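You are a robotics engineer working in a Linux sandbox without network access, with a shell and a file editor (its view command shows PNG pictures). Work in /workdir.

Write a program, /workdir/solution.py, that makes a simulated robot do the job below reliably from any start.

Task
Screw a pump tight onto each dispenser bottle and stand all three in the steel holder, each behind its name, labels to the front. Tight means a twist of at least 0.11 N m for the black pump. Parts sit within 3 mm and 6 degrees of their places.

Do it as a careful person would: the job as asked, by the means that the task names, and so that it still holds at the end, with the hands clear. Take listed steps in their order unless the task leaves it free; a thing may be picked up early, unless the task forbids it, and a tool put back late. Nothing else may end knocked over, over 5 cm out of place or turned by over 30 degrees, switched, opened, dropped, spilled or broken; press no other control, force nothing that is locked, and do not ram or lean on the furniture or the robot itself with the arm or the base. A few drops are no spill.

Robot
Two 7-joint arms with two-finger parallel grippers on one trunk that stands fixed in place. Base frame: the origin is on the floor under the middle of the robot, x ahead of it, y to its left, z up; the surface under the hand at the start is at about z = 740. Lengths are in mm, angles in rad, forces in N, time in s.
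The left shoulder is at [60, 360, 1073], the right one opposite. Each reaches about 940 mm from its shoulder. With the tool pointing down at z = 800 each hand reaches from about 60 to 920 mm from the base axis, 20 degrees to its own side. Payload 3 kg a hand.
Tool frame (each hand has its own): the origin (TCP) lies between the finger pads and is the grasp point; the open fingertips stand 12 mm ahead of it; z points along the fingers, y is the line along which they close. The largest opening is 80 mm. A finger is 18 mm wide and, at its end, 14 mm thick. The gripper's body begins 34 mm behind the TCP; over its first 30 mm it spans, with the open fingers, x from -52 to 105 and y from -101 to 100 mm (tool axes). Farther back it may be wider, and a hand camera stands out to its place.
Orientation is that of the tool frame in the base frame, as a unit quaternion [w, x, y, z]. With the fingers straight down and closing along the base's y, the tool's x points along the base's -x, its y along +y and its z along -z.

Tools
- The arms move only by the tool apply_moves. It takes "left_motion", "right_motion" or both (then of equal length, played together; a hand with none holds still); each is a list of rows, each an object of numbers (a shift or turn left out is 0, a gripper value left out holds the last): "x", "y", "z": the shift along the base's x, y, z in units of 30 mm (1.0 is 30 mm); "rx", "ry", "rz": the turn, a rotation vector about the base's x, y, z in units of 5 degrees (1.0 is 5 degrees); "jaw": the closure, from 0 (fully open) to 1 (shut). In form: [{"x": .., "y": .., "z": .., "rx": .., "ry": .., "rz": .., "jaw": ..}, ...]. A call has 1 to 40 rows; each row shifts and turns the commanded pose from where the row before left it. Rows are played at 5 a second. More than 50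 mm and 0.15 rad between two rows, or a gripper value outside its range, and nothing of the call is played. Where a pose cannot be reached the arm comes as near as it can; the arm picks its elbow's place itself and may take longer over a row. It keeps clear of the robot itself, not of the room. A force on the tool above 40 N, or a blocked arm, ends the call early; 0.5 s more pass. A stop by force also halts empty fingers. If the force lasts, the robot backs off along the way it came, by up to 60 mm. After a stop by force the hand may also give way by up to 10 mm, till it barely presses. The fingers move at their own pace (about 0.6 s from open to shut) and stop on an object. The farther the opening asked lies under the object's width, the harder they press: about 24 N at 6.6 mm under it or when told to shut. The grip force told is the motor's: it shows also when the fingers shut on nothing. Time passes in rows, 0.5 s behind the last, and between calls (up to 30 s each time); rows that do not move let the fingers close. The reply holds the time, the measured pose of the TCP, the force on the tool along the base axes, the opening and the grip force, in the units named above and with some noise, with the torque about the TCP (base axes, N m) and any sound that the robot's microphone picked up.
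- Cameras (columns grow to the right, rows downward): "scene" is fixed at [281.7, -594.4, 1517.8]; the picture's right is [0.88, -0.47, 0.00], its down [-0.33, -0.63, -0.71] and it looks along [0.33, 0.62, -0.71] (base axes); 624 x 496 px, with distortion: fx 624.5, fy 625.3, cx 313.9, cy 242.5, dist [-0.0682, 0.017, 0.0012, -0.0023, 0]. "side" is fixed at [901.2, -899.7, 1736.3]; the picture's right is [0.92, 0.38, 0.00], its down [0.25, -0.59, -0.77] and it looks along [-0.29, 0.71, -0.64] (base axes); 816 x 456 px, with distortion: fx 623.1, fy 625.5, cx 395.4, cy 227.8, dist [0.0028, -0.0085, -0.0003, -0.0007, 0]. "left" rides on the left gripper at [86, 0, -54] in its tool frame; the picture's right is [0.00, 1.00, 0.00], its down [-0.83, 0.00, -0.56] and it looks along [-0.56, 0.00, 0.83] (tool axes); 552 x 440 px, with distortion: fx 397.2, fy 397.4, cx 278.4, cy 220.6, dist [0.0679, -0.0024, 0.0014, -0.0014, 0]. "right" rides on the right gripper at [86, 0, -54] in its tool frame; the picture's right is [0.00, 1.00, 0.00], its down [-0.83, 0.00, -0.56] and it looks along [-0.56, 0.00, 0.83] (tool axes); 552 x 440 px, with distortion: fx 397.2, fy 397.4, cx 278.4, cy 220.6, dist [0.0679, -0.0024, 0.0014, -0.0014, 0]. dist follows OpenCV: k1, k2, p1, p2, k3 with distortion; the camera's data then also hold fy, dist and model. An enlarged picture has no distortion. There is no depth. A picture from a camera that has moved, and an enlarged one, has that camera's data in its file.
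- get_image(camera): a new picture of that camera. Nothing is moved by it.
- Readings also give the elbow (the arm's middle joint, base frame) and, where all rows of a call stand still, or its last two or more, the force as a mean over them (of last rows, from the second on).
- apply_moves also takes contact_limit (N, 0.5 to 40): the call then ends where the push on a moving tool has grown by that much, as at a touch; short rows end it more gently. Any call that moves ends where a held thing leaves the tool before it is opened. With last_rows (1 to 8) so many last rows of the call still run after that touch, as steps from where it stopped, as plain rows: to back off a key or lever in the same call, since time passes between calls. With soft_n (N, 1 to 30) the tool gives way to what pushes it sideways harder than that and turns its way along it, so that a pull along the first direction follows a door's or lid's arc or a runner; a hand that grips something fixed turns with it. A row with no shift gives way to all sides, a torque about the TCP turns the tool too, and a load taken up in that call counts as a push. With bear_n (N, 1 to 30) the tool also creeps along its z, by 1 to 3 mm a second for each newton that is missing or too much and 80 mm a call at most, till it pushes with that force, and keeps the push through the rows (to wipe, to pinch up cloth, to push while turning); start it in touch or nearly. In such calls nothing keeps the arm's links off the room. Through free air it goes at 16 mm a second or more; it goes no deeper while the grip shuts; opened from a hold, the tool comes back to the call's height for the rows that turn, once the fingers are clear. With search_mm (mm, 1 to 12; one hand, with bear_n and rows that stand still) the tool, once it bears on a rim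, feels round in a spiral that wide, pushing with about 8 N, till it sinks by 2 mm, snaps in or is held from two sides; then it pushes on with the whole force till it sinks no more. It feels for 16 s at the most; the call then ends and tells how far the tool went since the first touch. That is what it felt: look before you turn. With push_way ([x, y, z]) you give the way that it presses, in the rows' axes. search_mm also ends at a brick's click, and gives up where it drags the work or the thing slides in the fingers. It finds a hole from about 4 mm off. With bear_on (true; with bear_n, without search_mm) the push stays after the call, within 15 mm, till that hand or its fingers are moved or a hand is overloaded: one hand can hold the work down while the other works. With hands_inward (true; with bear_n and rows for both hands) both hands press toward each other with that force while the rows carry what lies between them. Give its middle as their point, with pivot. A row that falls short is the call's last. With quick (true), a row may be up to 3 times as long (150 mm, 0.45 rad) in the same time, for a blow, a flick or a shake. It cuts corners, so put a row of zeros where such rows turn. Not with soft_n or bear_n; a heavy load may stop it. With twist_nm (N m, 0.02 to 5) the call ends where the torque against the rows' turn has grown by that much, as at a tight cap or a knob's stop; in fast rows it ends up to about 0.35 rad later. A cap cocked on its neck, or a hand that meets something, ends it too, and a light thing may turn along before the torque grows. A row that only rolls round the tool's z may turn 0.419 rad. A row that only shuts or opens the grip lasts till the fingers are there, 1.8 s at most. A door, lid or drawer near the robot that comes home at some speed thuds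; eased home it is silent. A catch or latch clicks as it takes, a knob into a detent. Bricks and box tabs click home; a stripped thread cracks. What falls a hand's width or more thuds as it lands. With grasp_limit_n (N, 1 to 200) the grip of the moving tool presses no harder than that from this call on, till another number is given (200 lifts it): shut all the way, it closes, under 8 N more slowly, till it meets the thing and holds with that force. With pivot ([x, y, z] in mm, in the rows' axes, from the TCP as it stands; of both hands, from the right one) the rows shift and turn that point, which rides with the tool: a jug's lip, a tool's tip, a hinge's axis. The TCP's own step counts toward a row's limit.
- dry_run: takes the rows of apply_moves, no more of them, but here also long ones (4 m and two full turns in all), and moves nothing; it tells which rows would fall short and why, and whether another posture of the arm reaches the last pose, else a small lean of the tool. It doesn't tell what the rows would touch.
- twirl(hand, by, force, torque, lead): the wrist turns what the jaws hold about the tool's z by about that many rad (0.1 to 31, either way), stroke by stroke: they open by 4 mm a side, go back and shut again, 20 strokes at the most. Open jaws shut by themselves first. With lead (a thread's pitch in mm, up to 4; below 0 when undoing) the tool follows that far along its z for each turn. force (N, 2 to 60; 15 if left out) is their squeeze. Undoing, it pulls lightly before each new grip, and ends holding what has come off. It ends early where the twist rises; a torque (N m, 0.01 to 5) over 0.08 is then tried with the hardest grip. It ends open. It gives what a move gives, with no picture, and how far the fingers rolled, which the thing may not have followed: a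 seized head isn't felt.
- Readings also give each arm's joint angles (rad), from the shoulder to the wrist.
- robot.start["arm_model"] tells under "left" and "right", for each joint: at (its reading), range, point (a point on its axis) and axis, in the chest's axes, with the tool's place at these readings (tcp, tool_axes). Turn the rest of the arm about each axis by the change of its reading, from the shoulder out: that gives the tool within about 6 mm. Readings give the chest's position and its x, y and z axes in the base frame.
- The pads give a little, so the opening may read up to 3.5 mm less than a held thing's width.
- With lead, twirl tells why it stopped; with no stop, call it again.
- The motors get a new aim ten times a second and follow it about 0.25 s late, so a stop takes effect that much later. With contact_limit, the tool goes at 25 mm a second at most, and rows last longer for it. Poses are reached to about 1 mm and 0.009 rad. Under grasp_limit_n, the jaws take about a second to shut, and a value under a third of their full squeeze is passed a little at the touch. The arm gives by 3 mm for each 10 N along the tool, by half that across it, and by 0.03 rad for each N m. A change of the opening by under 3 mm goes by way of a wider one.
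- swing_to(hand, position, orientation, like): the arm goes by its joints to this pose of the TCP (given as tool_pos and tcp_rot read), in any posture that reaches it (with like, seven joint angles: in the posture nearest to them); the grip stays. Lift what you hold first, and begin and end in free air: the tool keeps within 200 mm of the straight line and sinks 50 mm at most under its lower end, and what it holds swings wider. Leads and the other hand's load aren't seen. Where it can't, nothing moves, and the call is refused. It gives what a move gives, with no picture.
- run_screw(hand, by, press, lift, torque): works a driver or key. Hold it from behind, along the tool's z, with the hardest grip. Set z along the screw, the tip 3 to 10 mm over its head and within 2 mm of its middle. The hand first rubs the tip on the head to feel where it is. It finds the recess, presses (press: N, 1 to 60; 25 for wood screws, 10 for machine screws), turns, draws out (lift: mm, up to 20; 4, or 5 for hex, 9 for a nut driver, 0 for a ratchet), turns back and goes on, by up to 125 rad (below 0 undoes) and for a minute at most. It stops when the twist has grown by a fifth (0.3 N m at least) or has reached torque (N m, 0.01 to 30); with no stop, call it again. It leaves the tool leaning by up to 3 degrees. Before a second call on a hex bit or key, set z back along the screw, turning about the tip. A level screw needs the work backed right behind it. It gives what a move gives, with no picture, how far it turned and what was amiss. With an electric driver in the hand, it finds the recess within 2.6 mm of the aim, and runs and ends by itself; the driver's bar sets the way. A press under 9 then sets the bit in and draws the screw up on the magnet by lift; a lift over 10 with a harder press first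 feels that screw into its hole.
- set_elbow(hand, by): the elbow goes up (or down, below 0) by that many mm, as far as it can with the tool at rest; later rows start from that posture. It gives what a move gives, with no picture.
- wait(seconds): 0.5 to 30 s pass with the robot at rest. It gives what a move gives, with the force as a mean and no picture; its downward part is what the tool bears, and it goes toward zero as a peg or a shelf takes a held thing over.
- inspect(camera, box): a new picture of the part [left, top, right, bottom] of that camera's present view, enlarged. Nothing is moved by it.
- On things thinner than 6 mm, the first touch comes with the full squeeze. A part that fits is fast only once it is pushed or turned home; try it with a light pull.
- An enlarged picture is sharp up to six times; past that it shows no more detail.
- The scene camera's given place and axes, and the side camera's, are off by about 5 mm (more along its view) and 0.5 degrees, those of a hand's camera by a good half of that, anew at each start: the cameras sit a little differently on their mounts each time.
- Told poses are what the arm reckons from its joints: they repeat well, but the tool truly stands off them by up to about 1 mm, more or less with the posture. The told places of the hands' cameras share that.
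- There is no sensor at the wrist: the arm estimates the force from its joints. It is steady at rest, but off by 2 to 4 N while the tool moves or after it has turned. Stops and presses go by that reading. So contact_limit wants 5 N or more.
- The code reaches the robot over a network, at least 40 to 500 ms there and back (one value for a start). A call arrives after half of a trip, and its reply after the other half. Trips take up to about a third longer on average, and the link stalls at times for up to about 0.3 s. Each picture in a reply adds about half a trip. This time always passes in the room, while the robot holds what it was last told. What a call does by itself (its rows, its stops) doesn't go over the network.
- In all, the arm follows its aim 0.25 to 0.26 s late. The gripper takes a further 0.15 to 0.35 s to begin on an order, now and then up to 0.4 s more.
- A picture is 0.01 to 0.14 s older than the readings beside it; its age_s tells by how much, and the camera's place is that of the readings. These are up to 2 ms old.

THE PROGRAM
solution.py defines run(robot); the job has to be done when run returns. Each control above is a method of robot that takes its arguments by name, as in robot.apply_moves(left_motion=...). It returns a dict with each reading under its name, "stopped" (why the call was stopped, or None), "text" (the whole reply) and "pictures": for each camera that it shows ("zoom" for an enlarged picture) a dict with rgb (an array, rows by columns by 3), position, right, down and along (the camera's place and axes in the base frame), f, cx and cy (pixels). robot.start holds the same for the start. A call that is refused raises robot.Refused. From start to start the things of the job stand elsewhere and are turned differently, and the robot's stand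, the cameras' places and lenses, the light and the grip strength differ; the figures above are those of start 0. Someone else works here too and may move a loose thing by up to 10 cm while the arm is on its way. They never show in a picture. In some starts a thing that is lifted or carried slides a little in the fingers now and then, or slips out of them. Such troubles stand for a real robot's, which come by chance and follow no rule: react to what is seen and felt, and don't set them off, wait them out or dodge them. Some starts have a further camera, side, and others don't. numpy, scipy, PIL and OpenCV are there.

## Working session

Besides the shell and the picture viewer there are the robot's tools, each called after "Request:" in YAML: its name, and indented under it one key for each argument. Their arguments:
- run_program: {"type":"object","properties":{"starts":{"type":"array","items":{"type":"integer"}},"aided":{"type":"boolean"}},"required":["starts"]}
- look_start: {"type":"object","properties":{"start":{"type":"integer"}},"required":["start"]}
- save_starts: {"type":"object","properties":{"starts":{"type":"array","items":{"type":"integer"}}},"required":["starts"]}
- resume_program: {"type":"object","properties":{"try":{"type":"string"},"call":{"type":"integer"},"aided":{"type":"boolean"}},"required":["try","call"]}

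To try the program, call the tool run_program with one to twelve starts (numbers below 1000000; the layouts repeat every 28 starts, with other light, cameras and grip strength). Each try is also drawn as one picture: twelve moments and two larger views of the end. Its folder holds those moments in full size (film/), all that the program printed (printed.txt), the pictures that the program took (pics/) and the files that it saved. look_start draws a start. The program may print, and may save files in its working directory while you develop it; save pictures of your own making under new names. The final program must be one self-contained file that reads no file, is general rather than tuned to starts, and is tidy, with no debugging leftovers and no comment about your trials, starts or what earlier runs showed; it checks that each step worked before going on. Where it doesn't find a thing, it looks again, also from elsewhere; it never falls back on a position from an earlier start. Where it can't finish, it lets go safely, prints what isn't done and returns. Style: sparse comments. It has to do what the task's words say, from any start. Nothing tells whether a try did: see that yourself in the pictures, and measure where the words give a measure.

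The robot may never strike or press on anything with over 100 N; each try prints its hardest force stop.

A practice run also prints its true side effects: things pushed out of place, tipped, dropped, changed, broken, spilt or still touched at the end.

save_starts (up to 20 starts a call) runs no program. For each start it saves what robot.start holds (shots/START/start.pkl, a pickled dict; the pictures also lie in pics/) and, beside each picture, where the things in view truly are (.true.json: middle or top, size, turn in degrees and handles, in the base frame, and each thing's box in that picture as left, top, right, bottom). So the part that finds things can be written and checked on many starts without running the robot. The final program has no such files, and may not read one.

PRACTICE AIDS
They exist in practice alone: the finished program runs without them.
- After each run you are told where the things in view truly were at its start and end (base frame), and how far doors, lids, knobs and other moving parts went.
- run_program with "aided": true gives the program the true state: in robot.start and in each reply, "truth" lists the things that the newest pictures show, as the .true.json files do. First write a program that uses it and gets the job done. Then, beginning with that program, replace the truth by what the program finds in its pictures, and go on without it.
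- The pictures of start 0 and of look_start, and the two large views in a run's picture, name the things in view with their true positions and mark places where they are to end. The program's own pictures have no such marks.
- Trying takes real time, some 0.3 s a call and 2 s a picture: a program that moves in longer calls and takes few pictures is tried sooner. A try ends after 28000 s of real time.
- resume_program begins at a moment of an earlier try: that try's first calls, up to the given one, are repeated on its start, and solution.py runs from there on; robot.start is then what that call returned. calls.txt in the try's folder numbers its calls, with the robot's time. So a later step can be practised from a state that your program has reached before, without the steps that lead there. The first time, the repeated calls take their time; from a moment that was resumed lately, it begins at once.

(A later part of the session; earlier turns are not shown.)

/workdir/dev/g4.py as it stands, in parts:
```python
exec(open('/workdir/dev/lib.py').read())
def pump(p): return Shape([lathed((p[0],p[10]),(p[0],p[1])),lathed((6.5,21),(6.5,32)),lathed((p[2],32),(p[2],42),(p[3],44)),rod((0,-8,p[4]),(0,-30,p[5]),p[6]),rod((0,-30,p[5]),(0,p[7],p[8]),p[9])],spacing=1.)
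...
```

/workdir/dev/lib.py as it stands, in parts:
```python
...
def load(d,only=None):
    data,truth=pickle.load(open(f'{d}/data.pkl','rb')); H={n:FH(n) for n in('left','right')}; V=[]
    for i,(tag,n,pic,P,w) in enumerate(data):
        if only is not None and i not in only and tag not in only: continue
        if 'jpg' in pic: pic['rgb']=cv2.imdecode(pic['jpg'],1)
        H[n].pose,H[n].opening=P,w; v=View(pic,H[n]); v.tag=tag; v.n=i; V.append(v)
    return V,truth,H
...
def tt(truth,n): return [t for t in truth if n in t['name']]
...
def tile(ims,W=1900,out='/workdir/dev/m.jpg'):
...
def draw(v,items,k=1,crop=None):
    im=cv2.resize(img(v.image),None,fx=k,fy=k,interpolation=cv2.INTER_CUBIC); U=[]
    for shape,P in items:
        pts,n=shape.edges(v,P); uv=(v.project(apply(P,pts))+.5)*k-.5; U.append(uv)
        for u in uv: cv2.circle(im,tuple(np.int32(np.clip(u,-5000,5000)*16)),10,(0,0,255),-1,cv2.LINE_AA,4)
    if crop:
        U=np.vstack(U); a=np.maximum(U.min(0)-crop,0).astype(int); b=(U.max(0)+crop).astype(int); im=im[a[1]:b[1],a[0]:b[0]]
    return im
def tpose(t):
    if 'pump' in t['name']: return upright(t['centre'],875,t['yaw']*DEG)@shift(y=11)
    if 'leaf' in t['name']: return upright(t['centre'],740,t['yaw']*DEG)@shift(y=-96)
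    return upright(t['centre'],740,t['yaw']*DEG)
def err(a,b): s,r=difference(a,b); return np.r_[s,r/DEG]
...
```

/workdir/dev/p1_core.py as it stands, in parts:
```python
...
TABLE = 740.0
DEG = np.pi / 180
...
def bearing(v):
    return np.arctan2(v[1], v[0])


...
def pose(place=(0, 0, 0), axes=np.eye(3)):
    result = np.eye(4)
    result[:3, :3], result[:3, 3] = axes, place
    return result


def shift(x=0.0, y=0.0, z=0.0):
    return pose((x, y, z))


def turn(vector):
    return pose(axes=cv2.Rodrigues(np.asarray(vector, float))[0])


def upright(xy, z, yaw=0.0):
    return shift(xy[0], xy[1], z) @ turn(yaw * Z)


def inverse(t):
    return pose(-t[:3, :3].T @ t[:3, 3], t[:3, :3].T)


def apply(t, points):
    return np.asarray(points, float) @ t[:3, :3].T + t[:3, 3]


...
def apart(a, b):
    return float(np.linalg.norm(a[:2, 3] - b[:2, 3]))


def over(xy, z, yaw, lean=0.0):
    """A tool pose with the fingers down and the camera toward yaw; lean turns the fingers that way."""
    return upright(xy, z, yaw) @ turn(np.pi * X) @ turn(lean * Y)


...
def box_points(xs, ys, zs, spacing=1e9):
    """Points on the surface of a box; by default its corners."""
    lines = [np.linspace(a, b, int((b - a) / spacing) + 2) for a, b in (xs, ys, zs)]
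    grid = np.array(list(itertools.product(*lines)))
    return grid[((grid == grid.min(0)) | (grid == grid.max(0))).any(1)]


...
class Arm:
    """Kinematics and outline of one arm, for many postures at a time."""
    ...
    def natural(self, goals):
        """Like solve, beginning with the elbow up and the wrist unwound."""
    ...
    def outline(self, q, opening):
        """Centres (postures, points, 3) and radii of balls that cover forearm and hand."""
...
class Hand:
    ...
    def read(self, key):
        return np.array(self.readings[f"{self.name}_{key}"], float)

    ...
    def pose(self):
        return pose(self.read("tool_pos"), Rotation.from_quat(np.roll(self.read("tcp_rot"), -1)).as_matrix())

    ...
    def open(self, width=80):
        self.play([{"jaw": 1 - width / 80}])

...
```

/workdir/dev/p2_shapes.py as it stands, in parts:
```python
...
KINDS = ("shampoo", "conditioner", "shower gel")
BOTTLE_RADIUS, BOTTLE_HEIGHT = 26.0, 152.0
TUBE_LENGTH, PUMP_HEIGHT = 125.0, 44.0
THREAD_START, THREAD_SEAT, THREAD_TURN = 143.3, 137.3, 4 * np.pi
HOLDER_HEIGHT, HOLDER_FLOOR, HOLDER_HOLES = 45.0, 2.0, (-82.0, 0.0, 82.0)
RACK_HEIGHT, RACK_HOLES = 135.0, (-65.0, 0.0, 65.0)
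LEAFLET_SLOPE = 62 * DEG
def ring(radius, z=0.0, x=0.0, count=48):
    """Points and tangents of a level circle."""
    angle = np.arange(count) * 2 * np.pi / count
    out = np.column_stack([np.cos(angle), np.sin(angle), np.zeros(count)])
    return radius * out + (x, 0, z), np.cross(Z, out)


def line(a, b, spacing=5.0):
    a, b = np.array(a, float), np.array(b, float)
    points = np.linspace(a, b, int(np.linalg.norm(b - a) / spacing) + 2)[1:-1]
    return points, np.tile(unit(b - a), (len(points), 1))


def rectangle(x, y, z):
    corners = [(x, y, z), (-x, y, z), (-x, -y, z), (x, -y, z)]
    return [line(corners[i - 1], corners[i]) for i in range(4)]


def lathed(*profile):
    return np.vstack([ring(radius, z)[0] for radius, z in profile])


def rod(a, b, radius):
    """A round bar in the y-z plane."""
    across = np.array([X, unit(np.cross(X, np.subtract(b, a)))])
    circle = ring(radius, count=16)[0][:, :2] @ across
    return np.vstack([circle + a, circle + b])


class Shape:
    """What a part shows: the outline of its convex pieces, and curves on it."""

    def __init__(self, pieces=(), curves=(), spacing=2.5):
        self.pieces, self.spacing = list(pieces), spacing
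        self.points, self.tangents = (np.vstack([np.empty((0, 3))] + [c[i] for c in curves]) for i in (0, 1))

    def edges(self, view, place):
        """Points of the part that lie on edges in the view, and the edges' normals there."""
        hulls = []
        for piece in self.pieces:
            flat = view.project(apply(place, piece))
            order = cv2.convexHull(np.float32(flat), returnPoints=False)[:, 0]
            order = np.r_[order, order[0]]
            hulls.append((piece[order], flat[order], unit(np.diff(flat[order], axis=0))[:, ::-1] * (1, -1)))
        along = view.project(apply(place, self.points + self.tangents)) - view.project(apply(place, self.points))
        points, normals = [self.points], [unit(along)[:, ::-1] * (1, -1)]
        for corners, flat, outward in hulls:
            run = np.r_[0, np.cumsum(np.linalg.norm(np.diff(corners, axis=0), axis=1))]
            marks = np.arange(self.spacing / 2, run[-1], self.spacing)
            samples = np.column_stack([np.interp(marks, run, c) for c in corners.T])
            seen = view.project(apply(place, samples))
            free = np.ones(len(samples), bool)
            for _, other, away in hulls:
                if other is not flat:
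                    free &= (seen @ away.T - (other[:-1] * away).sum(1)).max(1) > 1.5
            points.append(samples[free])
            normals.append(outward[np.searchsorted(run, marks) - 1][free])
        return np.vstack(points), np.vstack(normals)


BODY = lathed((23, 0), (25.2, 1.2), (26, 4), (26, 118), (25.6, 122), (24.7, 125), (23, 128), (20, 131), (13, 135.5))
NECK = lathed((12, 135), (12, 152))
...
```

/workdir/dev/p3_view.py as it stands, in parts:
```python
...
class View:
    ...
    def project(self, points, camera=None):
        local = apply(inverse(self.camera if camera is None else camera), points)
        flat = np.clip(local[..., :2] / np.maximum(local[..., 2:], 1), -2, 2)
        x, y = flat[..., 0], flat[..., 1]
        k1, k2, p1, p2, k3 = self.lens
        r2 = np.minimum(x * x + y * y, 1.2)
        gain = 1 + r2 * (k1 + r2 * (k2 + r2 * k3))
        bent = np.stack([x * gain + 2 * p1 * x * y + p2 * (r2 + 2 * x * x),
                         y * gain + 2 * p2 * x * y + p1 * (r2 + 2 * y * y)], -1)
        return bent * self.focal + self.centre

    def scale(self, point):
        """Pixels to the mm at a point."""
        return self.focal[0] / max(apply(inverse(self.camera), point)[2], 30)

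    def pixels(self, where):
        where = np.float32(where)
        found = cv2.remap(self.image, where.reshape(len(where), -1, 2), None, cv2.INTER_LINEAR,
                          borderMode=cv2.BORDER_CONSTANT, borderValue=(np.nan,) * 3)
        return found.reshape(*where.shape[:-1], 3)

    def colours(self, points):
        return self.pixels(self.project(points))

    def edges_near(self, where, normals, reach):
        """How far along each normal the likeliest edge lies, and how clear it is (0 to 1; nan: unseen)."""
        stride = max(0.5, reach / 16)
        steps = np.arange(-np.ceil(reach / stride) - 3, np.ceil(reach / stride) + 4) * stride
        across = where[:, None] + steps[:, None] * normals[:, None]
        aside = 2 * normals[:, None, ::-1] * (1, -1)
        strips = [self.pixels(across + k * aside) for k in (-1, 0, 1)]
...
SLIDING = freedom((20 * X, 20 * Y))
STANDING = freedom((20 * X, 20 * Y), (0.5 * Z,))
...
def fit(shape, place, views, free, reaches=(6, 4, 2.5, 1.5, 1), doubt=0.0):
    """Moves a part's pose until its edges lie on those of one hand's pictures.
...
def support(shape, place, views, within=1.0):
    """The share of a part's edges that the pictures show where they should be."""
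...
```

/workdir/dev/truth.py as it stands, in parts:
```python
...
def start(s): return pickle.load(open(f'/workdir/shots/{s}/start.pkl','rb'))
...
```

```bash
cd /workdir; python - <<'E'
s=open('dev/p2_shapes.py').read()
a=s.index('class Shape:'); b=s.index('    def edges(')
s=s[:a]+'''def solid(low, high, radius=0.0, x=(0, 0), y=(0, 0)):
    """An upright box, grown sideways by a radius."""
    return np.mean([x, y, (low, high)], 1), np.ptp([x, y, (low, high)], axis=1) / 2, radius


class Shape:
    """A part's convex pieces and curves, which pictures show, and the solids that it fills."""

    def __init__(self, pieces=(), curves=(), solids=(), black=(), spacing=2.5):
        self.pieces, self.solids, self.spacing = list(pieces), solids, spacing
        self.black = np.reshape(black, (-1, 3))
        self.points, self.tangents = (np.vstack([np.empty((0, 3))] + [c[i] for c in curves]) for i in (0, 1))
        self.corners = np.vstack([self.points, *self.pieces])

    def distance(self, points):
        nearest = np.inf
        for middle, half, radius in self.solids:
            out = np.abs(points - middle) - half
            aside = np.linalg.norm(np.maximum(out[..., :2], 0), axis=-1) + np.minimum(out[..., :2].max(-1), 0) - radius
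            outside = np.hypot(np.maximum(aside, 0), np.maximum(out[..., 2], 0))
            nearest = np.minimum(nearest, outside + np.minimum(np.maximum(aside, out[..., 2]), 0))
        return nearest

'''+s[b:]
a=s.index('BODY = lathed')
s=s[:a]+'''def pump_solids(z, play=0.0):
    return [solid(z, z + 20 + play, 16), solid(z, z + PUMP_HEIGHT + play, 12),
            solid(z + 30, z + 42 + play, 4, y=(-35, 0))]


BODY = lathed((23, 0), (25.2, 1.2), (26, 4), (26, 118), (24.8, 125), (23, 128), (20, 131), (13, 135.5))
NECK = lathed((12, 135), (11.7, BOTTLE_HEIGHT))
BODY_SOLIDS = [solid(0, 132, BOTTLE_RADIUS), solid(0, BOTTLE_HEIGHT, 12)]
COLLAR, STEM = lathed((15.65, 0), (15.65, 16.5), (14, 19)), lathed((6.5, 19), (6.5, 32))
HEAD = lathed((12.1, 32), (12.1, 42), (10, PUMP_HEIGHT))
SPOUT = [rod((0, -8, 38), (0, -30, 38), 3.55), rod((0, -30, 38), (0, -35.5, 33), 3.45)]
SPOUT_LINE = line((0, -16, 38), (0, -34, 38), 3)[0]
TOP = [COLLAR, STEM, HEAD, *SPOUT]
TUBE = [lathed((3, -TUBE_LENGTH), (3, -26)), lathed((3.3, -26), (7.5, -18), (7.5, 0))]
BLACK = np.vstack([ring(12.5, 14, count=12)[0], ring(8, 37, count=6)[0]])
LEAFLET_TOP = 300 * np.array([np.cos(LEAFLET_SLOPE), np.sin(LEAFLET_SLOPE)])

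BOTTLE = Shape([BODY, NECK], [ring(9.4, BOTTLE_HEIGHT)], BODY_SOLIDS)
DISPENSER = Shape([BODY] + [piece + THREAD_SEAT * Z for piece in TOP], [], BODY_SOLIDS + pump_solids(THREAD_SEAT),
                  BLACK + THREAD_SEAT * Z, 2.0)
PUMP = Shape(TOP + TUBE, [], pump_solids(0) + [solid(-TUBE_LENGTH, 0, 3), solid(-25, 0, 7.5)], BLACK, 1.5)
PUMP_TOP = Shape(TOP, [], pump_solids(0), BLACK, 1.0)
HOLDER = Shape([], rectangle(128, 36, HOLDER_HEIGHT) + [ring(27, HOLDER_HEIGHT, x) for x in HOLDER_HOLES],
               [solid(0, HOLDER_HEIGHT, x=(-128, 128), y=(-36, 36))])
RACK = Shape([], rectangle(105, 25, RACK_HEIGHT),
             [solid(0, RACK_HEIGHT, x=(-105, 105), y=(-25, 25)), solid(0, 4, x=(-105, 105), y=(-45, 45))])
# The leaflet's last solid is the wall behind it.
LEAFLET = Shape([], [line((-210, 0, 3), (210, 0, 3))] + [line((x, 0, 3), (x, *LEAFLET_TOP / 3)) for x in (-210, 210)],
                [solid(0, (k + 1) * LEAFLET_TOP[1] / 8, x=(-210, 210), y=(k * LEAFLET_TOP[0] / 8, 195)) for k in range(8)]
                + [solid(0, 2000, x=(-900, 900), y=(200, 900))])
TABLE_EDGE = Shape([], [line((-350, 0, 0), (350, 0, 0))])
'''
open('dev/p2_shapes.py','w').write(s)
s=open('dev/p3_view.py').read()
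s=s.replace('''        return self.pixels(self.project(points))
''','''        return self.pixels(self.project(points))

    def tints(self, points):
        """Colours as logarithms, with the table's taken out."""
        table = self.colours(box_points((420, 660), (-600, 600), (TABLE, TABLE), 20))
        table = table[np.isfinite(table[:, 0])]
        return np.log(self.colours(points) / np.nanmedian(table if len(table) > 40 else self.image[::9, 9], 0))
''')
open('dev/p3_view.py','w').write(s)
E
cat > dev/p4_find.py <<'E'


# ---------------------------------------------------------------- finding things

CELL = 2.5
GROUND = np.dstack(np.meshgrid(np.arange(100, 1050, CELL), np.arange(-720, 720, CELL), [0.0]))


class PlanView:
    @staticmethod
    def project(points):
        return points[:, :2]


def hues(tints):
    """For each tint, whether it is that of each of the KINDS: orange, cream, teal."""
    orange = tints[..., 0] - tints[..., 2] > 0.45
    teal = tints[..., 1] - tints[..., 0] > 0.17
    return np.stack([orange, ~orange & ~teal & (tints.max(-1) > -0.4), teal], -1)


def blackness(tints):
    return np.clip((-0.35 - tints.max(-1)) / 0.3, 0, 1) * ~hues(tints).any(-1)


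def dark_share(points, views):
    dark = np.array([blackness(view.tints(points)) for view in views])
    return np.nansum(dark, (0, -1)) / np.maximum(np.isfinite(dark).sum((0, -1)), 1)


def by_hand(views):
    return [[view for view in views if view.hand is hand] for hand in dict.fromkeys(view.hand for view in views)]


def features(views, z):
    """The way that edges run, and the blackness, as if all that is seen lay at one height."""
    total, seen = 0, 0
    for view in views:
        tints = view.tints(GROUND + z * Z)
        dy, dx = np.gradient(tints, axis=(0, 1))
        power = (dx * dx + dy * dy).sum(2) + 0.04 ** 2
        layer = np.dstack([(dx * dx - dy * dy).sum(2) / power, (2 * dx * dy).sum(2) / power, blackness(tints)])
        total, seen = total + np.nan_to_num(layer), seen + np.isfinite(layer)
    return cv2.GaussianBlur(np.float32(total / np.maximum(seen, 1)), (0, 0), 0.7)


def search(stencil, resting, views, yaws=(0,), count=6):
    """The likeliest poses of a part that rests that way, going by a flat piece of its outline."""
    points, normals = stencil.edges(PlanView, resting)
    points, black = apply(resting, points), apply(resting, stencil.black)
    half = int(np.linalg.norm(points[:, :2], axis=1).max() / CELL) + 2
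    found = []
    for own in by_hand(views):
        layer = np.pad(features(own, np.median(points[:, 2])), ((half, half), (half, half), (0, 0)))
        best, best_yaw = np.zeros((2, *GROUND.shape[:2]))
        for yaw in np.multiply(yaws, DEG):
            kernel = np.zeros((2 * half + 1, 2 * half + 1, 3), np.float32)
            angle = 2 * (bearing(normals.T) + yaw)
            for where, value in ((points, np.column_stack([np.cos(angle), np.sin(angle), 0 * angle])), (black, Z / 2)):
                cells = np.int32(apply(turn(yaw * Z), where) / CELL + half + 0.5)
                np.add.at(kernel, (cells[:, 1], cells[:, 0]), value / max(len(where), 1))
            score = cv2.matchTemplate(layer, kernel, cv2.TM_CCORR)
            best_yaw[score > best] = yaw
            best = np.maximum(best, score)
        peaks = (best == ndimage.maximum_filter(best, 17)) & (best > 0.1)
        ranked = sorted(zip(best[peaks], GROUND[peaks].tolist(), best_yaw[peaks]), reverse=True)
        found += [upright(xy, 0, yaw) @ resting for _, xy, yaw in ranked[:count]]
    return found


def spout_turned(place, views, height=0.0):
    """The pose, turned about its own axis until the spout lies on black."""
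    turned = [place @ turn(angle * DEG * Z) for angle in range(0, 360, 4)]
    spouts = np.array([apply(t, SPOUT_LINE + height * Z) for t in turned])
    dark = dark_share(spouts, views) * (spouts[:, -1, 2] > TABLE)
    return turned[ndimage.gaussian_filter1d(dark, 1.0, mode="wrap").argmax()]


def confirm(shape, guess, views):
    """How well the pictures bear out a part near the guess, and its pose."""
    results = []
    for own in by_hand(views):
        place = guess
        if len(shape.black):
            place = spout_turned(fit(shape, place, own, SLIDING, (8, 5)), own, THREAD_SEAT * (shape is DISPENSER))
        place = fit(shape, place, own, STANDING, (8, 5, 3, 2))
        scores = sorted([0] + [support(shape, place, [view], 2) for view in own])
        score = 0.75 * scores[-1] + 0.25 * scores[-2]
        if len(shape.black):
            score *= min(1, 1.6 * dark_share(apply(place, shape.black), own))
        results.append((score, place))
    return max(results, key=lambda result: result[0])


def ranked(shape, guesses, views):
    return sorted((confirm(shape, guess, views) for guess in guesses), key=lambda result: -result[0])
E
cat > dev/g3.py <<'E'
exec(open('/workdir/dev/lib.py').read())
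REST=shift(z=740)
def lying(z): return shift(z=740+z)@turn(90*DEG*Y)
for d in sorted(glob.glob('runs/01[67]_*'))[int(sys.argv[1])::2]:
    V,tr,H=load(d,{'survey'}); t0=time.time(); o=d[14:]
    def rep(tag,R,P0s,tol=14):
        good=[max([s for s,P in R if apart(P,p)<tol]+[0]) for p in P0s]; bad=max([s for s,P in R if all(apart(P,p)>=tol for p in P0s)]+[0])
        return f" {tag} "+','.join(f'{g*100:.0f}' for g in good)+f'/{bad*100:.0f}'
    o+=rep('H',ranked(HOLDER,search(HOLDER,REST,V,range(0,180,3),3),V),[tpose(t) for t in tt(tr,'holder')])
    o+=rep('R',ranked(RACK,search(RACK,REST,V,range(0,180,3),4),V),[tpose(t) for t in tt(tr,'rack')])
    o+=rep('L',ranked(LEAFLET,search(Shape([],[line((-210,0,3),(210,0,3))]),REST,V,range(-120,-59,2),4),V),[tpose(t) for t in tt(tr,'leaf')],25)
    o+=rep('B',ranked(BOTTLE,search(Shape([],[ring(9.4,152)]),REST,V,count=8),V),[tpose(t) for t in tt(tr,'disp')])
    o+=rep('P',ranked(PUMP_TOP,search(Shape([HEAD],black=BLACK[12:]),shift(z=875),V,count=6),V),[tpose(t) for t in tt(tr,'pump') if not t['tilt']])
    R=ranked(PUMP,search(Shape([COLLAR,HEAD,*TUBE],black=BLACK),lying(15.5),V,range(0,360,5),4),V)
    o+=rep('Y',[(s,P@shift(y=-11,z=-40)) for s,P in R],[pose(t['centre']) for t in tt(tr,'pump') if t['tilt']])
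    R=ranked(TABLE_EDGE,search(TABLE_EDGE,REST,V,range(-100,-79,1),3),V); o+=f' E {R[0][0]:.2f} {R[0][1][0,3]:.0f} {bearing(R[0][1][:,0])/DEG:.1f}'
    print(o,round(time.time()-t0))
E
export OMP_NUM_THREADS=1 OPENBLAS_NUM_THREADS=1; python dev/g3.py 0 > /tmp/a.txt 2>&1 & python dev/g3.py 1 > /tmp/b.txt 2>&1; wait; cat /tmp/a.txt /tmp/b.txt
```

```text
/workdir/dev/p3_view.py:110: RuntimeWarning: Mean of empty slice.
  span = max(reach * view.scale(apply(now, points.mean(0))), 1.5)
numpy/_core/_methods.py:136: RuntimeWarning: invalid value encountered in divide
  ret = um.true_divide(
Traceback (most recent call last):
  File "/workdir/dev/g3.py", line 13, in <module>
    o+=rep('P',ranked(PUMP_TOP,search(Shape([HEAD],black=BLACK[12:]),shift(z=875),V,count=6),V),[tpose(t) for t in tt(tr,'pump') if not t['tilt']])
               ~~~~~~^^^^^^^^^^^^^^^^^^^^^^^^^^^^^^^^^^^^^^^^^^^^^^^^^^^^^^^^^^^^^^^^^^^^^^^^^^
  File "/workdir/dev/p4_find.py", line 96, in ranked
    return sorted((confirm(shape, guess, views) for guess in guesses), key=lambda result: -result[0])
  File "/workdir/dev/p4_find.py", line 96, in <genexpr>
    return sorted((confirm(shape, guess, views) for guess in guesses), key=lambda result: -result[0])
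                   ~~~~~~~^^^^^^^^^^^^^^^^^^^^^
  File "/workdir/dev/p4_find.py", line 85, in confirm
    place = spout_turned(fit(shape, place, own, SLIDING, (8, 5)), own, THREAD_SEAT * (shape is DISPENSER))
                         ~~~^^^^^^^^^^^^^^^^^^^^^^^^^^^^^^^^^^^^
  File "/workdir/dev/p3_view.py", line 111, in fit
    offset, clear = view.edges_near(where, normals, span)
                    ~~~~~~~~~~~~~~~^^^^^^^^^^^^^^^^^^^^^^
  File "/workdir/dev/p3_view.py", line 58, in edges_near
    steps = np.arange(-np.ceil(reach / stride) - 3, np.ceil(reach / stride) + 4) * stride
            ~~~~~~~~~^^^^^^^^^^^^^^^^^^^^^^^^^^^^^^^^^^^^^^^^^^^^^^^^^^^^^^^^^^^
ValueError: arange: cannot compute length
/workdir/dev/p3_view.py:110: RuntimeWarning: Mean of empty slice.
  span = max(reach * view.scale(apply(now, points.mean(0))), 1.5)
numpy/_core/_methods.py:136: RuntimeWarning: invalid value encountered in divide
  ret = um.true_divide(
Traceback (most recent call last):
  File "/workdir/dev/g3.py", line 13, in <module>
    o+=rep('P',ranked(PUMP_TOP,search(Shape([HEAD],black=BLACK[12:]),shift(z=875),V,count=6),V),[tpose(t) for t in tt(tr,'pump') if not t['tilt']])
               ~~~~~~^^^^^^^^^^^^^^^^^^^^^^^^^^^^^^^^^^^^^^^^^^^^^^^^^^^^^^^^^^^^^^^^^^^^^^^^^^
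  File "/workdir/dev/p4_find.py", line 96, in ranked
    return sorted((confirm(shape, guess, views) for guess in guesses), key=lambda result: -result[0])
  File "/workdir/dev/p4_find.py", line 96, in <genexpr>
    return sorted((confirm(shape, guess, views) for guess in guesses), key=lambda result: -result[0])
                   ~~~~~~~^^^^^^^^^^^^^^^^^^^^^
  File "/workdir/dev/p4_find.py", line 85, in confirm
    place = spout_turned(fit(shape, place, own, SLIDING, (8, 5)), own, THREAD_SEAT * (shape is DISPENSER))
                         ~~~^^^^^^^^^^^^^^^^^^^^^^^^^^^^^^^^^^^^
  File "/workdir/dev/p3_view.py", line 111, in fit
    offset, clear = view.edges_near(where, normals, span)
                    ~~~~~~~~~~~~~~~^^^^^^^^^^^^^^^^^^^^^^
  File "/workdir/dev/p3_view.py", line 58, in edges_near
    steps = np.arange(-np.ceil(reach / stride) - 3, np.ceil(reach / stride) + 4) * stride
            ~~~~~~~~~^^^^^^^^^^^^^^^^^^^^^^^^^^^^^^^^^^^^^^^^^^^^^^^^^^^^^^^^^^^
ValueError: arange: cannot compute length
```

```bash
cd /workdir; python - <<'E'
s=open('dev/p3_view.py').read()
s=s.replace("flat = np.clip(local[..., :2] / np.maximum(local[..., 2:], 1), -2, 2)","flat = np.clip(local[..., :2] / np.maximum(local[..., 2:], 20), -20, 20)")
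s=s.replace("points.mean(0)","shape.corners.mean(0)")
s=s.replace('''    def tints(self''','''    def shows(self, shape, place):
        """The share of a part that lies in the picture."""
        return np.isfinite(self.colours(apply(place, shape.corners))).mean()

    def tints(self''')
open('dev/p3_view.py','w').write(s)
s=open('dev/p4_find.py').read()
s=s.replace('''    results = []
    for own in by_hand(views):
        place = guess''','''    results = [(0.0, guess)]
    for own in by_hand([view for view in views if view.shows(shape, guess) > 0.25]):
        place = guess''')
open('dev/p4_find.py','w').write(s)
E
cat > dev/two.sh <<'E'
export OMP_NUM_THREADS=1 OPENBLAS_NUM_THREADS=1; python $1 0 > /tmp/a.txt 2>&1 & python $1 1 > /tmp/b.txt 2>&1; wait; tail -n ${2:-14} /tmp/a.txt; tail -n ${2:-14} /tmp/b.txt
E
bash dev/two.sh dev/g3.py
```

```text
0 H 87/59 R 0/47 L 60/62 B 72,90,57/24 P 94,92/34 Y 80/29 E 0.75 376 -90.1 26
17 H 65/48 R 0/40 L 0/60 B 77,90,70/21 P 65,79,80/25 Y /28 E 0.75 415 -90.4 22
22 H 68/53 R 0/42 L 0/62 B 88,0,88/25 P 67,75/27 Y 0/27 E 0.74 422 -89.9 21
3 H 93/78 R 64/54 L 86/61 B 89,0,63/30 P 73,76/30 Y 84/26 E 0.74 795 -93.5 21
7 H 79/59 R 78/59 L 80/66 B 68,78,61/33 P 51,69/23 Y 70/37 E 0.75 226 -90.1 22
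29 H 93/70 R 73/46 L 0/77 B 91,93,78/44 P 56,84,77/33 Y /34 E 0.98 319 -89.9 27
34 H 94/65 R 80/60 L 0/81 B 89,97,90/32 P 87,66,69/30 Y /29 E 0.96 319 -89.9 30
38 H 86/60 R 73/52 L 92/83 B 84,82,67/44 P 86,83,58/35 Y /44 E 1.00 221 -89.9 27
40 H 92/69 R 77/51 L 0/78 B 90,83,88/30 P 67,21/26 Y 87/29 E 1.00 421 -89.9 28
47 H 90/72 R 72/40 L 0/75 B 84,64,77/33 P 84,58/29 Y 85/26 E 1.00 415 -90.1 24
54 H 93/81 R 81/77 L 0/80 B 88,86,61/28 P 0,0/29 Y 75/40 E 0.99 274 -89.9 25
13 H 85/68 R 0/64 L 88/67 B 50,79,53/36 P 81,0/30 Y 71/25 E 0.75 271 -89.8 26
2 H 87/67 R 68/45 L 86/62 B 80,93,61/29 P 26,65/25 Y 62/23 E 0.74 321 -90.1 25
23 H 80/56 R 0/47 L 0/69 B 83,93,87/21 P 18,0/27 Y 0/67 E 0.75 419 -90.2 22
4 H 91/66 R 71/49 L 80/62 B 64,95,90/42 P 63,61/34 Y 69/27 E 0.74 321 -90.4 25
9 H 91/68 R 43/63 L 84/62 B 58,87,55/33 P 66,60/28 Y 0/64 E 0.74 228 -89.8 22
30 H 94/67 R 80/54 L 0/80 B 91,92,85/30 P 0,69/28 Y 80/26 E 0.98 318 -90.1 27
35 H 94/62 R 81/68 L 99/81 B 92,91,85/31 P 95,92/23 Y 0/42 E 0.99 221 -90.0 29
39 H 95/65 R 73/58 L 99/75 B 93,94,91/25 P 68,66/25 Y 85/42 E 1.00 223 -90.1 30
43 H 95/74 R 79/57 L 98/72 B 92,95,65/25 P 93,92/28 Y 76/38 E 0.99 220 -90.0 28
49 H 91/80 R 0/56 L 77/74 B 88,90,85/29 P 85,65/32 Y 86/33 E 1.00 368 -89.9 25
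55 H 92/68 R 0/53 L 98/79 B 88,88,64/37 P 83,91,83/26 Y /48 E 0.99 220 -89.9 25
```

```bash
cd /workdir; cat > dev/g4.py <<'E'
exec(open('/workdir/dev/lib.py').read())
REST=shift(z=740); ims=[]
for d in ['runs/017_start49','runs/017_start55','runs/017_start54','runs/016_start0']:
    V,tr,H=load(d,{'survey'}); P0=tpose(tt(tr,'rack')[0]); own=[v for v in V if v.hand.name=='right']
    print(d,confirm(RACK,P0,V)[0],[err(P0,P)[[0,1,5]].round() for P in search(RACK,REST,own,range(0,180,3),6)])
    v=max(own,key=lambda v:v.shows(RACK,P0)*v.scale(P0[:3,3])); ims.append(draw(v,[(RACK,P0)],1.8,50))
    F=features(own,875); c=np.int32((P0[:2,3]-(100,-720))/2.5); F=F[c[1]-90:c[1]+90,c[0]-60:c[0]+60]
    hsv=np.dstack([(np.arctan2(F[...,1],F[...,0])/DEG%360)/2,255+0*F[...,0],255*np.hypot(F[...,0],F[...,1])]).astype('u1'); ims.append(cv2.resize(cv2.cvtColor(hsv,cv2.COLOR_HSV2BGR),None,fx=2.5,fy=2.5))
tile(ims)
E
python dev/g4.py
```

```text
runs/017_start49 0.872797279681361 [array([-265.,   78., -161.]), array([-265.,   -2., -161.]), array([-265.,   50., -161.]), array([-262.,  155., -161.]), array([-265.,  -42., -161.]), array([-262.,  112., -161.])]
runs/017_start55 0.7838828036418328 [array([ -44., -378.,  124.]), array([ 250.,   85., -137.]), array([ 200.,   78., -137.]), array([-207., -245., -146.]), array([-127., -328.,  124.]), array([ -82., -378.,  124.])]
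runs/017_start54 0.8101218443650464 [array([-231., -204.,  166.]), array([-181., -382.,  166.]), array([279.,  26., 166.]), array([-101., -464.,   76.]), array([   2.,   -2., -179.]), array([-231., -177.,  166.])]
runs/016_start0 0.809148688135156 [array([-277.,   66., -155.]), array([-277.,   38., -155.]), array([-277., -117., -155.]), array([-227., -180., -155.]), array([-147., -260.,  115.]), array([   3.,   -4., -179.])]
```

View /workdir/dev/m.jpg

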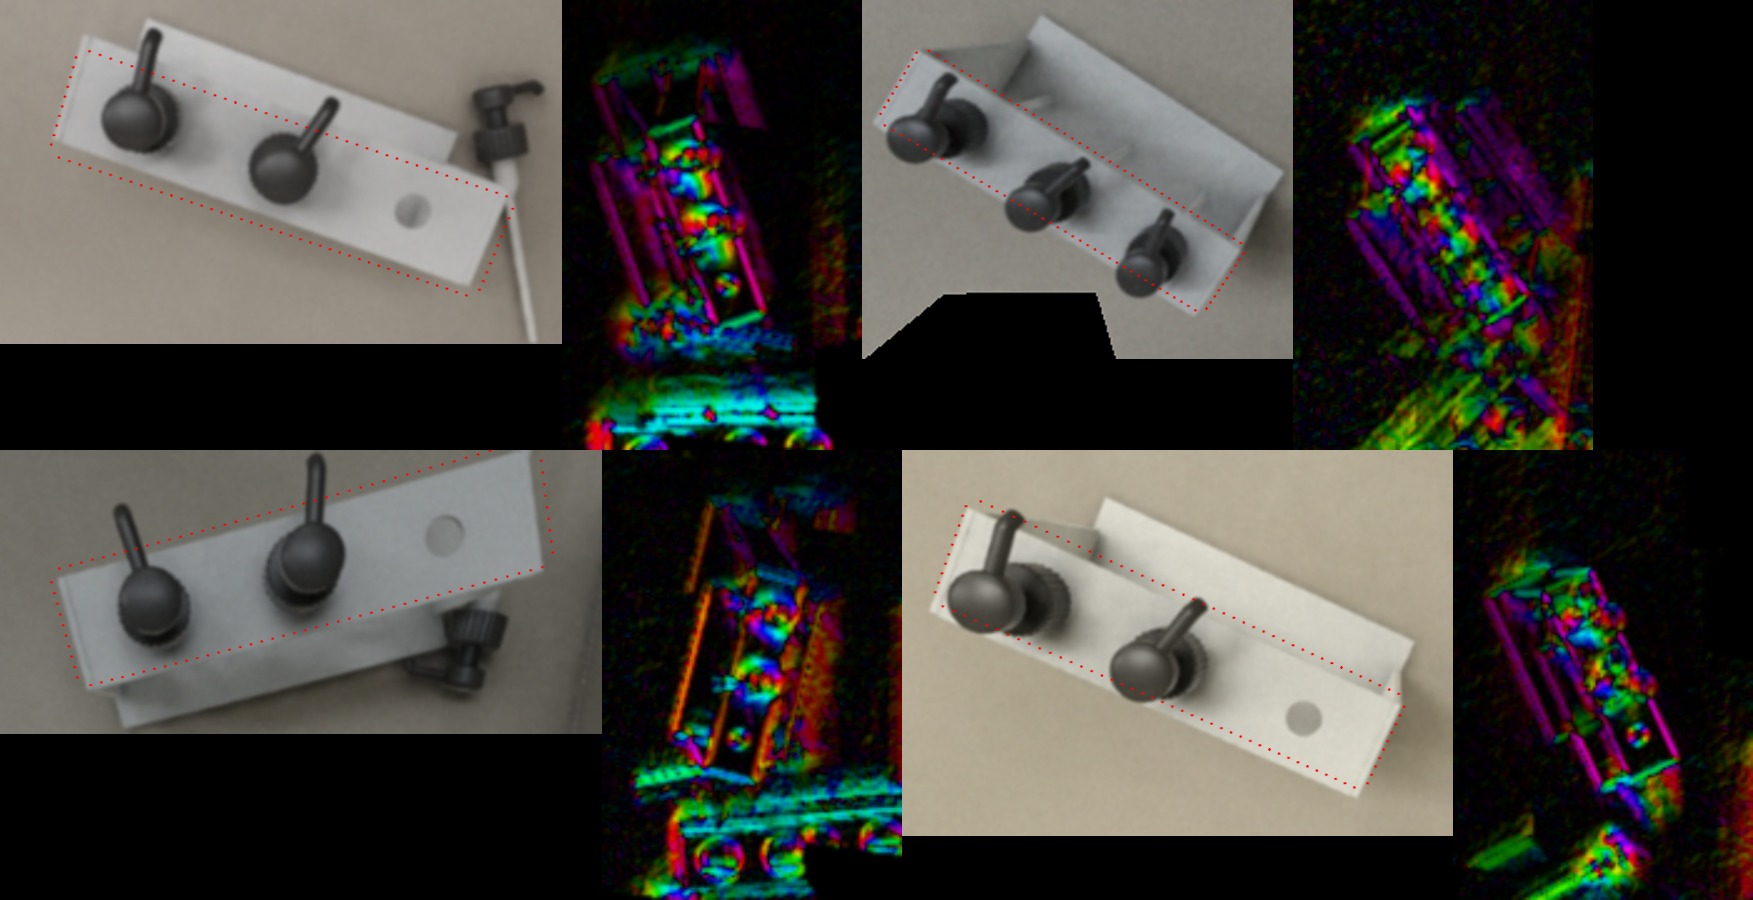

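```bash
cd /workdir; python - <<'E'
s=open('dev/p4_find.py').read()
s=s.replace('def search(stencil, resting, views, yaws=(0,), count=6):','def search(stencil, resting, views, region, yaws=(0,), count=8):')
s=s.replace("& (best > 0.1)","& (best > 0.08) & region")
s=s.replace('''        scores = sorted([0] + [support(shape, place, [view], 2) for view in own])
        score = 0.75 * scores[-1] + 0.25 * scores[-2]
''','''        scores = sorted([0, 0] + [support(shape, place, [view], 1.6) for view in own])
        score = 0.55 * scores[-1] + 0.35 * scores[-2] + 0.1 * scores[-3]
''')
open('dev/p4_find.py','w').write(s)
s=open('dev/p2_shapes.py').read()
s=s.replace("RACK = Shape([], rectangle(105, 25, RACK_HEIGHT),","RACK = Shape([], rectangle(105, 25, RACK_HEIGHT) + [ring(8.5, RACK_HEIGHT, x, 12) for x in RACK_HOLES],")
open('dev/p2_shapes.py','w').write(s)
E
cat > dev/g3.py <<'E'
exec(open('/workdir/dev/lib.py').read())
REST=shift(z=740)
def lying(z): return shift(z=740+z)@turn(90*DEG*Y)
for d in sorted(glob.glob('runs/01[67]_*'))[int(sys.argv[1])::2]:
    V,tr,H=load(d,{'survey'}); t0=time.time(); o=d[14:]
    def rep(tag,R,P0s,tol=14):
        good=[max([s for s,P in R if apart(P,p)<tol]+[0]) for p in P0s]; bad=max([s for s,P in R if all(apart(P,p)>=tol for p in P0s)]+[0])
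        return f" {tag} "+','.join(f'{g*100:.0f}' for g in good)+f'/{bad*100:.0f}'
    R=ranked(HOLDER,search(HOLDER,REST,V,True,range(0,180,3),3),V); P=R[0][1]
    o+=rep('H',R,[tpose(t) for t in tt(tr,'holder')])
    for own in by_hand(V): fit(HOLDER,P,own,STANDING,(10,8,5,3,2,1.5,1),1)
    R=ranked(TABLE_EDGE,search(TABLE_EDGE,REST,V,(GROUND[...,0]<P[0,3]-40)&(abs(GROUND[...,1])<50),range(-100,-79,1),3),V); E=R[0][1]; o+=f' E {R[0][0]:.2f} {E[0,3]:.0f}'
    R=ranked(LEAFLET,search(Shape([],[line((-210,0,3),(210,0,3))]),REST,V,GROUND[...,0]>P[0,3]+40,range(-120,-59,2),4),V); L=R[0][1]
    o+=rep('L',R,[tpose(t) for t in tt(tr,'leaf')] or [L],15)+f' {L[0,3]-E[0,3]:.0f}'
    reg=(apply(inverse(E),GROUND)[...,1]>10)&(LEAFLET.distance(apply(inverse(L),GROUND+740*Z))>10)
    R=ranked(RACK,search(RACK,REST,V,reg&(apply(inverse(E),GROUND)[...,1]>45),range(0,180,3),14),V); K=R[0][1]
    o+=rep('R',R,[tpose(t) for t in tt(tr,'rack')])
    o+=rep('B',ranked(BOTTLE,search(Shape([],[ring(9.4,152)]),REST,V,reg,count=8),V),[tpose(t) for t in tt(tr,'disp')])
    o+=rep('P',ranked(PUMP_TOP,[K@shift(x,0,135) for x in RACK_HOLES],V),[tpose(t) for t in tt(tr,'pump') if not t['tilt']])
    R=ranked(PUMP,search(Shape([COLLAR,HEAD,*TUBE],black=BLACK),lying(15.5),V,reg,range(0,360,5),8),V)
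    o+=rep('Y',[(s,P@shift(y=-11,z=-40)) for s,P in R],[pose(t['centre']) for t in tt(tr,'pump') if t['tilt']])
    print(o,round(time.time()-t0))
E
bash dev/two.sh dev/g3.py
```

```text
0 H 76/50 E 0.14 522 L 44/35 344 R 63/48 B 0,80,0/19 P 82,80/0 Y 64/19 24
17 H 46/34 E 0.23 585 L 48/40 311 R 32/28 B 0,82,70/14 P 47,74,72/0 Y /27 25
22 H 48/38 E 0.15 558 L 40/30 319 R 0/39 B 79,0,0/19 P 0,69/0 Y 51/27 28
3 H 80/65 E 0.31 498 L 77/42 294 R 45/42 B 80,0,0/19 P 47,65/0 Y 73/42 29
7 H 63/46 E 0.13 335 L 65/51 376 R 54/33 B 79,81,45/29 P 58,48/0 Y 45/32 28
29 H 88/62 E 0.29 455 L 98/88 349 R 0/37 B 91,84,0/29 P 0,0,0/3 Y /26 32
34 H 92/62 E 0.09 407 L 90/53 362 R 56/40 B 88,87,78/24 P 79,47,51/0 Y /28 33
38 H 77/52 E 0.41 321 L 92/80 354 R 55/48 B 87,79,49/31 P 82,81,56/0 Y /27 29
40 H 89/68 E 0.88 425 L 63/43 441 R 55/53 B 90,70,78/23 P 83,50/0 Y 77/24 27
47 H 74/59 E 0.21 281 L 0/58 574 R 47/40 B 80,48,67/24 P 79,42/0 Y 79/22 28
54 H 90/75 E 0.18 469 L 98/85 284 R 0/43 B 72,76,45/24 P 0,0/1 Y 72/30 29
13 H 62/50 E 0.43 519 L 0/55 173 R 0/58 B 0,69,0/27 P 0,82/25 Y 62/23 25
2 H 76/55 E 0.21 461 L 71/46 277 R 40/30 B 65,82,0/26 P 43,35/0 Y 43/34 27
23 H 65/46 E 0.11 594 L 35/50 253 R 45/33 B 0,84,77/21 P 42,37/0 Y 19/50 29
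4 H 79/55 E 0.29 564 L 65/48 224 R 57/32 B 0,0,0/28 P 48,74/1 Y 62/20 29
9 H 72/56 E 0.28 410 L 64/46 283 R 0/29 B 34,79,37/24 P 0,0/11 Y 0/14 28
Traceback (most recent call last):
  File "/workdir/dev/g3.py", line 12, in <module>
    R=ranked(TABLE_EDGE,search(TABLE_EDGE,REST,V,(GROUND[...,0]<P[0,3]-40)&(abs(GROUND[...,1])<50),range(-100,-79,1),3),V); E=R[0][1]; o+=f' E {R[0][0]:.2f} {E[0,3]:.0f}'
                                                                                                                              ~^^^
IndexError: list index out of range
```

```bash
cd /workdir; python - <<'E'
s=open('dev/p4_find.py').read()
s=s.replace("& (best > 0.08) & region","& (best > 0.08)").replace("score = cv2.matchTemplate(layer, kernel, cv2.TM_CCORR)","score = cv2.matchTemplate(layer, kernel, cv2.TM_CCORR) * region")
open('dev/p4_find.py','w').write(s)
E
bash dev/two.sh dev/g3.py
```

```text
0 H 76/50 E 0.53 376 L 44/35 489 R 63/48 B 62,80,37/19 P 82,80/0 Y 64/19 24
17 H 46/34 E 0.55 416 L 48/40 480 R 32/28 B 76,82,70/14 P 47,74,72/0 Y /27 27
22 H 48/38 E 0.55 423 L 40/30 454 R 40/39 B 79,0,81/19 P 50,69/0 Y 51/27 21
3 H 80/65 E 0.52 316 L 77/42 476 R 45/42 B 80,0,45/21 P 47,65/0 Y 73/42 22
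7 H 63/46 E 0.52 225 L 65/51 486 R 54/33 B 79,81,45/29 P 58,48/0 Y 45/32 23
29 H 88/62 E 0.84 320 L 98/88 484 R 53/39 B 91,84,63/31 P 50,76,80/0 Y /26 27
34 H 92/62 E 0.84 321 L 90/53 449 R 56/40 B 88,87,78/24 P 79,47,51/0 Y /28 27
38 H 77/52 E 0.85 221 L 92/80 454 R 55/48 B 87,79,49/31 P 82,81,56/0 Y /27 29
40 H 89/68 E 0.93 421 L 63/43 444 R 55/53 B 90,70,78/23 P 83,50/0 Y 77/24 28
47 H 74/59 E 0.87 423 L 0/58 432 R 47/40 B 80,48,67/39 P 79,42/0 Y 79/38 28
54 H 90/75 E 0.72 272 L 98/85 480 R 68/48 B 72,76,45/24 P 76,82/0 Y 72/32 28
13 H 62/50 E 0.52 273 L 0/55 420 R 62/58 B 46,69,31/27 P 82,82/0 Y 62/20 27
2 H 76/55 E 0.52 324 L 71/46 414 R 40/30 B 65,82,39/26 P 43,35/0 Y 43/34 30
23 H 65/46 E 0.54 418 L 0/50 429 R 45/33 B 74,84,77/16 P 42,37/0 Y 19/50 21
4 H 79/55 E 0.53 321 L 65/48 467 R 57/48 B 44,86,81/28 P 48,74/1 Y 62/20 24
9 H 72/56 E 0.51 230 L 64/46 463 R 33/32 B 34,79,37/24 P 43,41/0 Y 0/47 24
30 H 86/58 E 0.85 318 L 95/49 420 R 67/57 B 92,91,77/27 P 86,83/0 Y 67/28 27
35 H 91/59 E 0.83 222 L 97/74 487 R 63/43 B 91,90,75/18 P 91,82/0 Y 56/30 29
39 H 89/57 E 0.84 222 L 95/51 495 R 39/40 B 93,90,81/23 P 48,0/2 Y 83/26 31
43 H 89/67 E 0.80 221 L 96/85 495 R 66/47 B 93,84,47/24 P 84,83/0 Y 66/31 27
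49 H 82/72 E 0.86 369 L 67/55 485 R 72/47 B 83,78,83/21 P 82,53/0 Y 75/31 30
55 H 87/62 E 0.84 223 L 92/52 463 R 62/38 B 87,78,47/29 P 82,80,75/0 Y /43 26
```

```bash
cd /workdir; python - <<'E'
s=open('dev/p2_shapes.py').read()
a=s.index("RACK = Shape"); b=s.index("# The leaflet's last")
s=s[:a]+'''RACK_TOP = Shape([], rectangle(105, 25, RACK_HEIGHT) + [ring(8.5, RACK_HEIGHT, x, 24) for x in RACK_HOLES])
RACK = Shape([box_points((-105, 105), (-25, 25), (RACK_HEIGHT - 3, RACK_HEIGHT)), box_points((-105, 105), (-45, 45), (0, 4)),
              box_points((-105, -102), (-25, 25), (0, RACK_HEIGHT)), box_points((102, 105), (-25, 25), (0, RACK_HEIGHT))],
             [], [solid(0, RACK_HEIGHT, x=(-105, 105), y=(-25, 25)), solid(0, 4, x=(-105, 105), y=(-45, 45))], spacing=4)
'''+s[b:]
open('dev/p2_shapes.py','w').write(s)
s=open('dev/g3.py').read()
s=s.replace("search(RACK,","search(RACK_TOP,")
s=s.replace("    o+=rep('B'","    print(o[:3],o[o.index(' R '):],end=';'); continue\n    o+=rep('B'")
open('dev/g5.py','w').write(s)
E
bash dev/two.sh dev/g5.py; cat > dev/g4.py <<'E'
exec(open('/workdir/dev/lib.py').read())
d=pickle.load(open('shots/0/start.pkl','rb'))
A=Arm(d['arm_model']['left'],pose(d['chest position']),1)
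for x,y,z in ((480,370,1280),(680,370,1220),(700,370,1200),(640,80,1200),(480,80,1280),(560,220,1260)):
    q,s=A.natural(over((x,y),z,np.pi,24*DEG)); c,r=A.outline(q,80); print(x,y,z,q,s,c[0,0],c[0,:,2].max())
E
python dev/g4.py
```

```text
0 H  R 75/58;17   R 69/41;22   R 74/45;3 H  R 73/55;7 H  R 76/37;29   R 82/67;34   R 82/48;38   R 82/61;40   R 87/64;47   R 85/57;54   R 83/50;13   R 75/53;2 H  R 65/41;23   R 76/47;4 H  R 79/51;9 H  R 46/36;30   R 78/55;35   R 86/46;39   R 85/44;43   R 78/60;49   R 79/57;55   R 92/56;480 370 1280 [[-0.02 -0.11  0.    1.61 -0.01  2.06 -0.02]] [0.46] [ 106.51  360.75 1396.18] 1504.8910656044582
680 370 1220 [[-0.01  0.84 -0.01  0.35 -0.    2.37 -0.02]] [-1.] [ 350.34  363.88 1222.26] 1440.9640518306871
700 370 1200 [[-0.01  0.9  -0.01  0.32 -0.    2.34 -0.02]] [-1.] [ 358.19  363.93 1205.91] 1417.410699256133
640 80 1200 [[0.34 0.88 0.16 0.35 0.08 2.29 0.51]] [-1.] [ 334.33  247.8  1210.03] 1431.5092473011218
480 80 1280 [[0.48 0.13 0.01 1.34 0.22 2.04 0.56]] [0.35] [ 167.35  302.54 1375.96] 1516.6578475253073
560 220 1260 [[0.22 0.21 0.01 1.27 0.1  2.07 0.26]] [0.32] [ 201.74  327.23 1365.3 ] 1492.0434668503287
```

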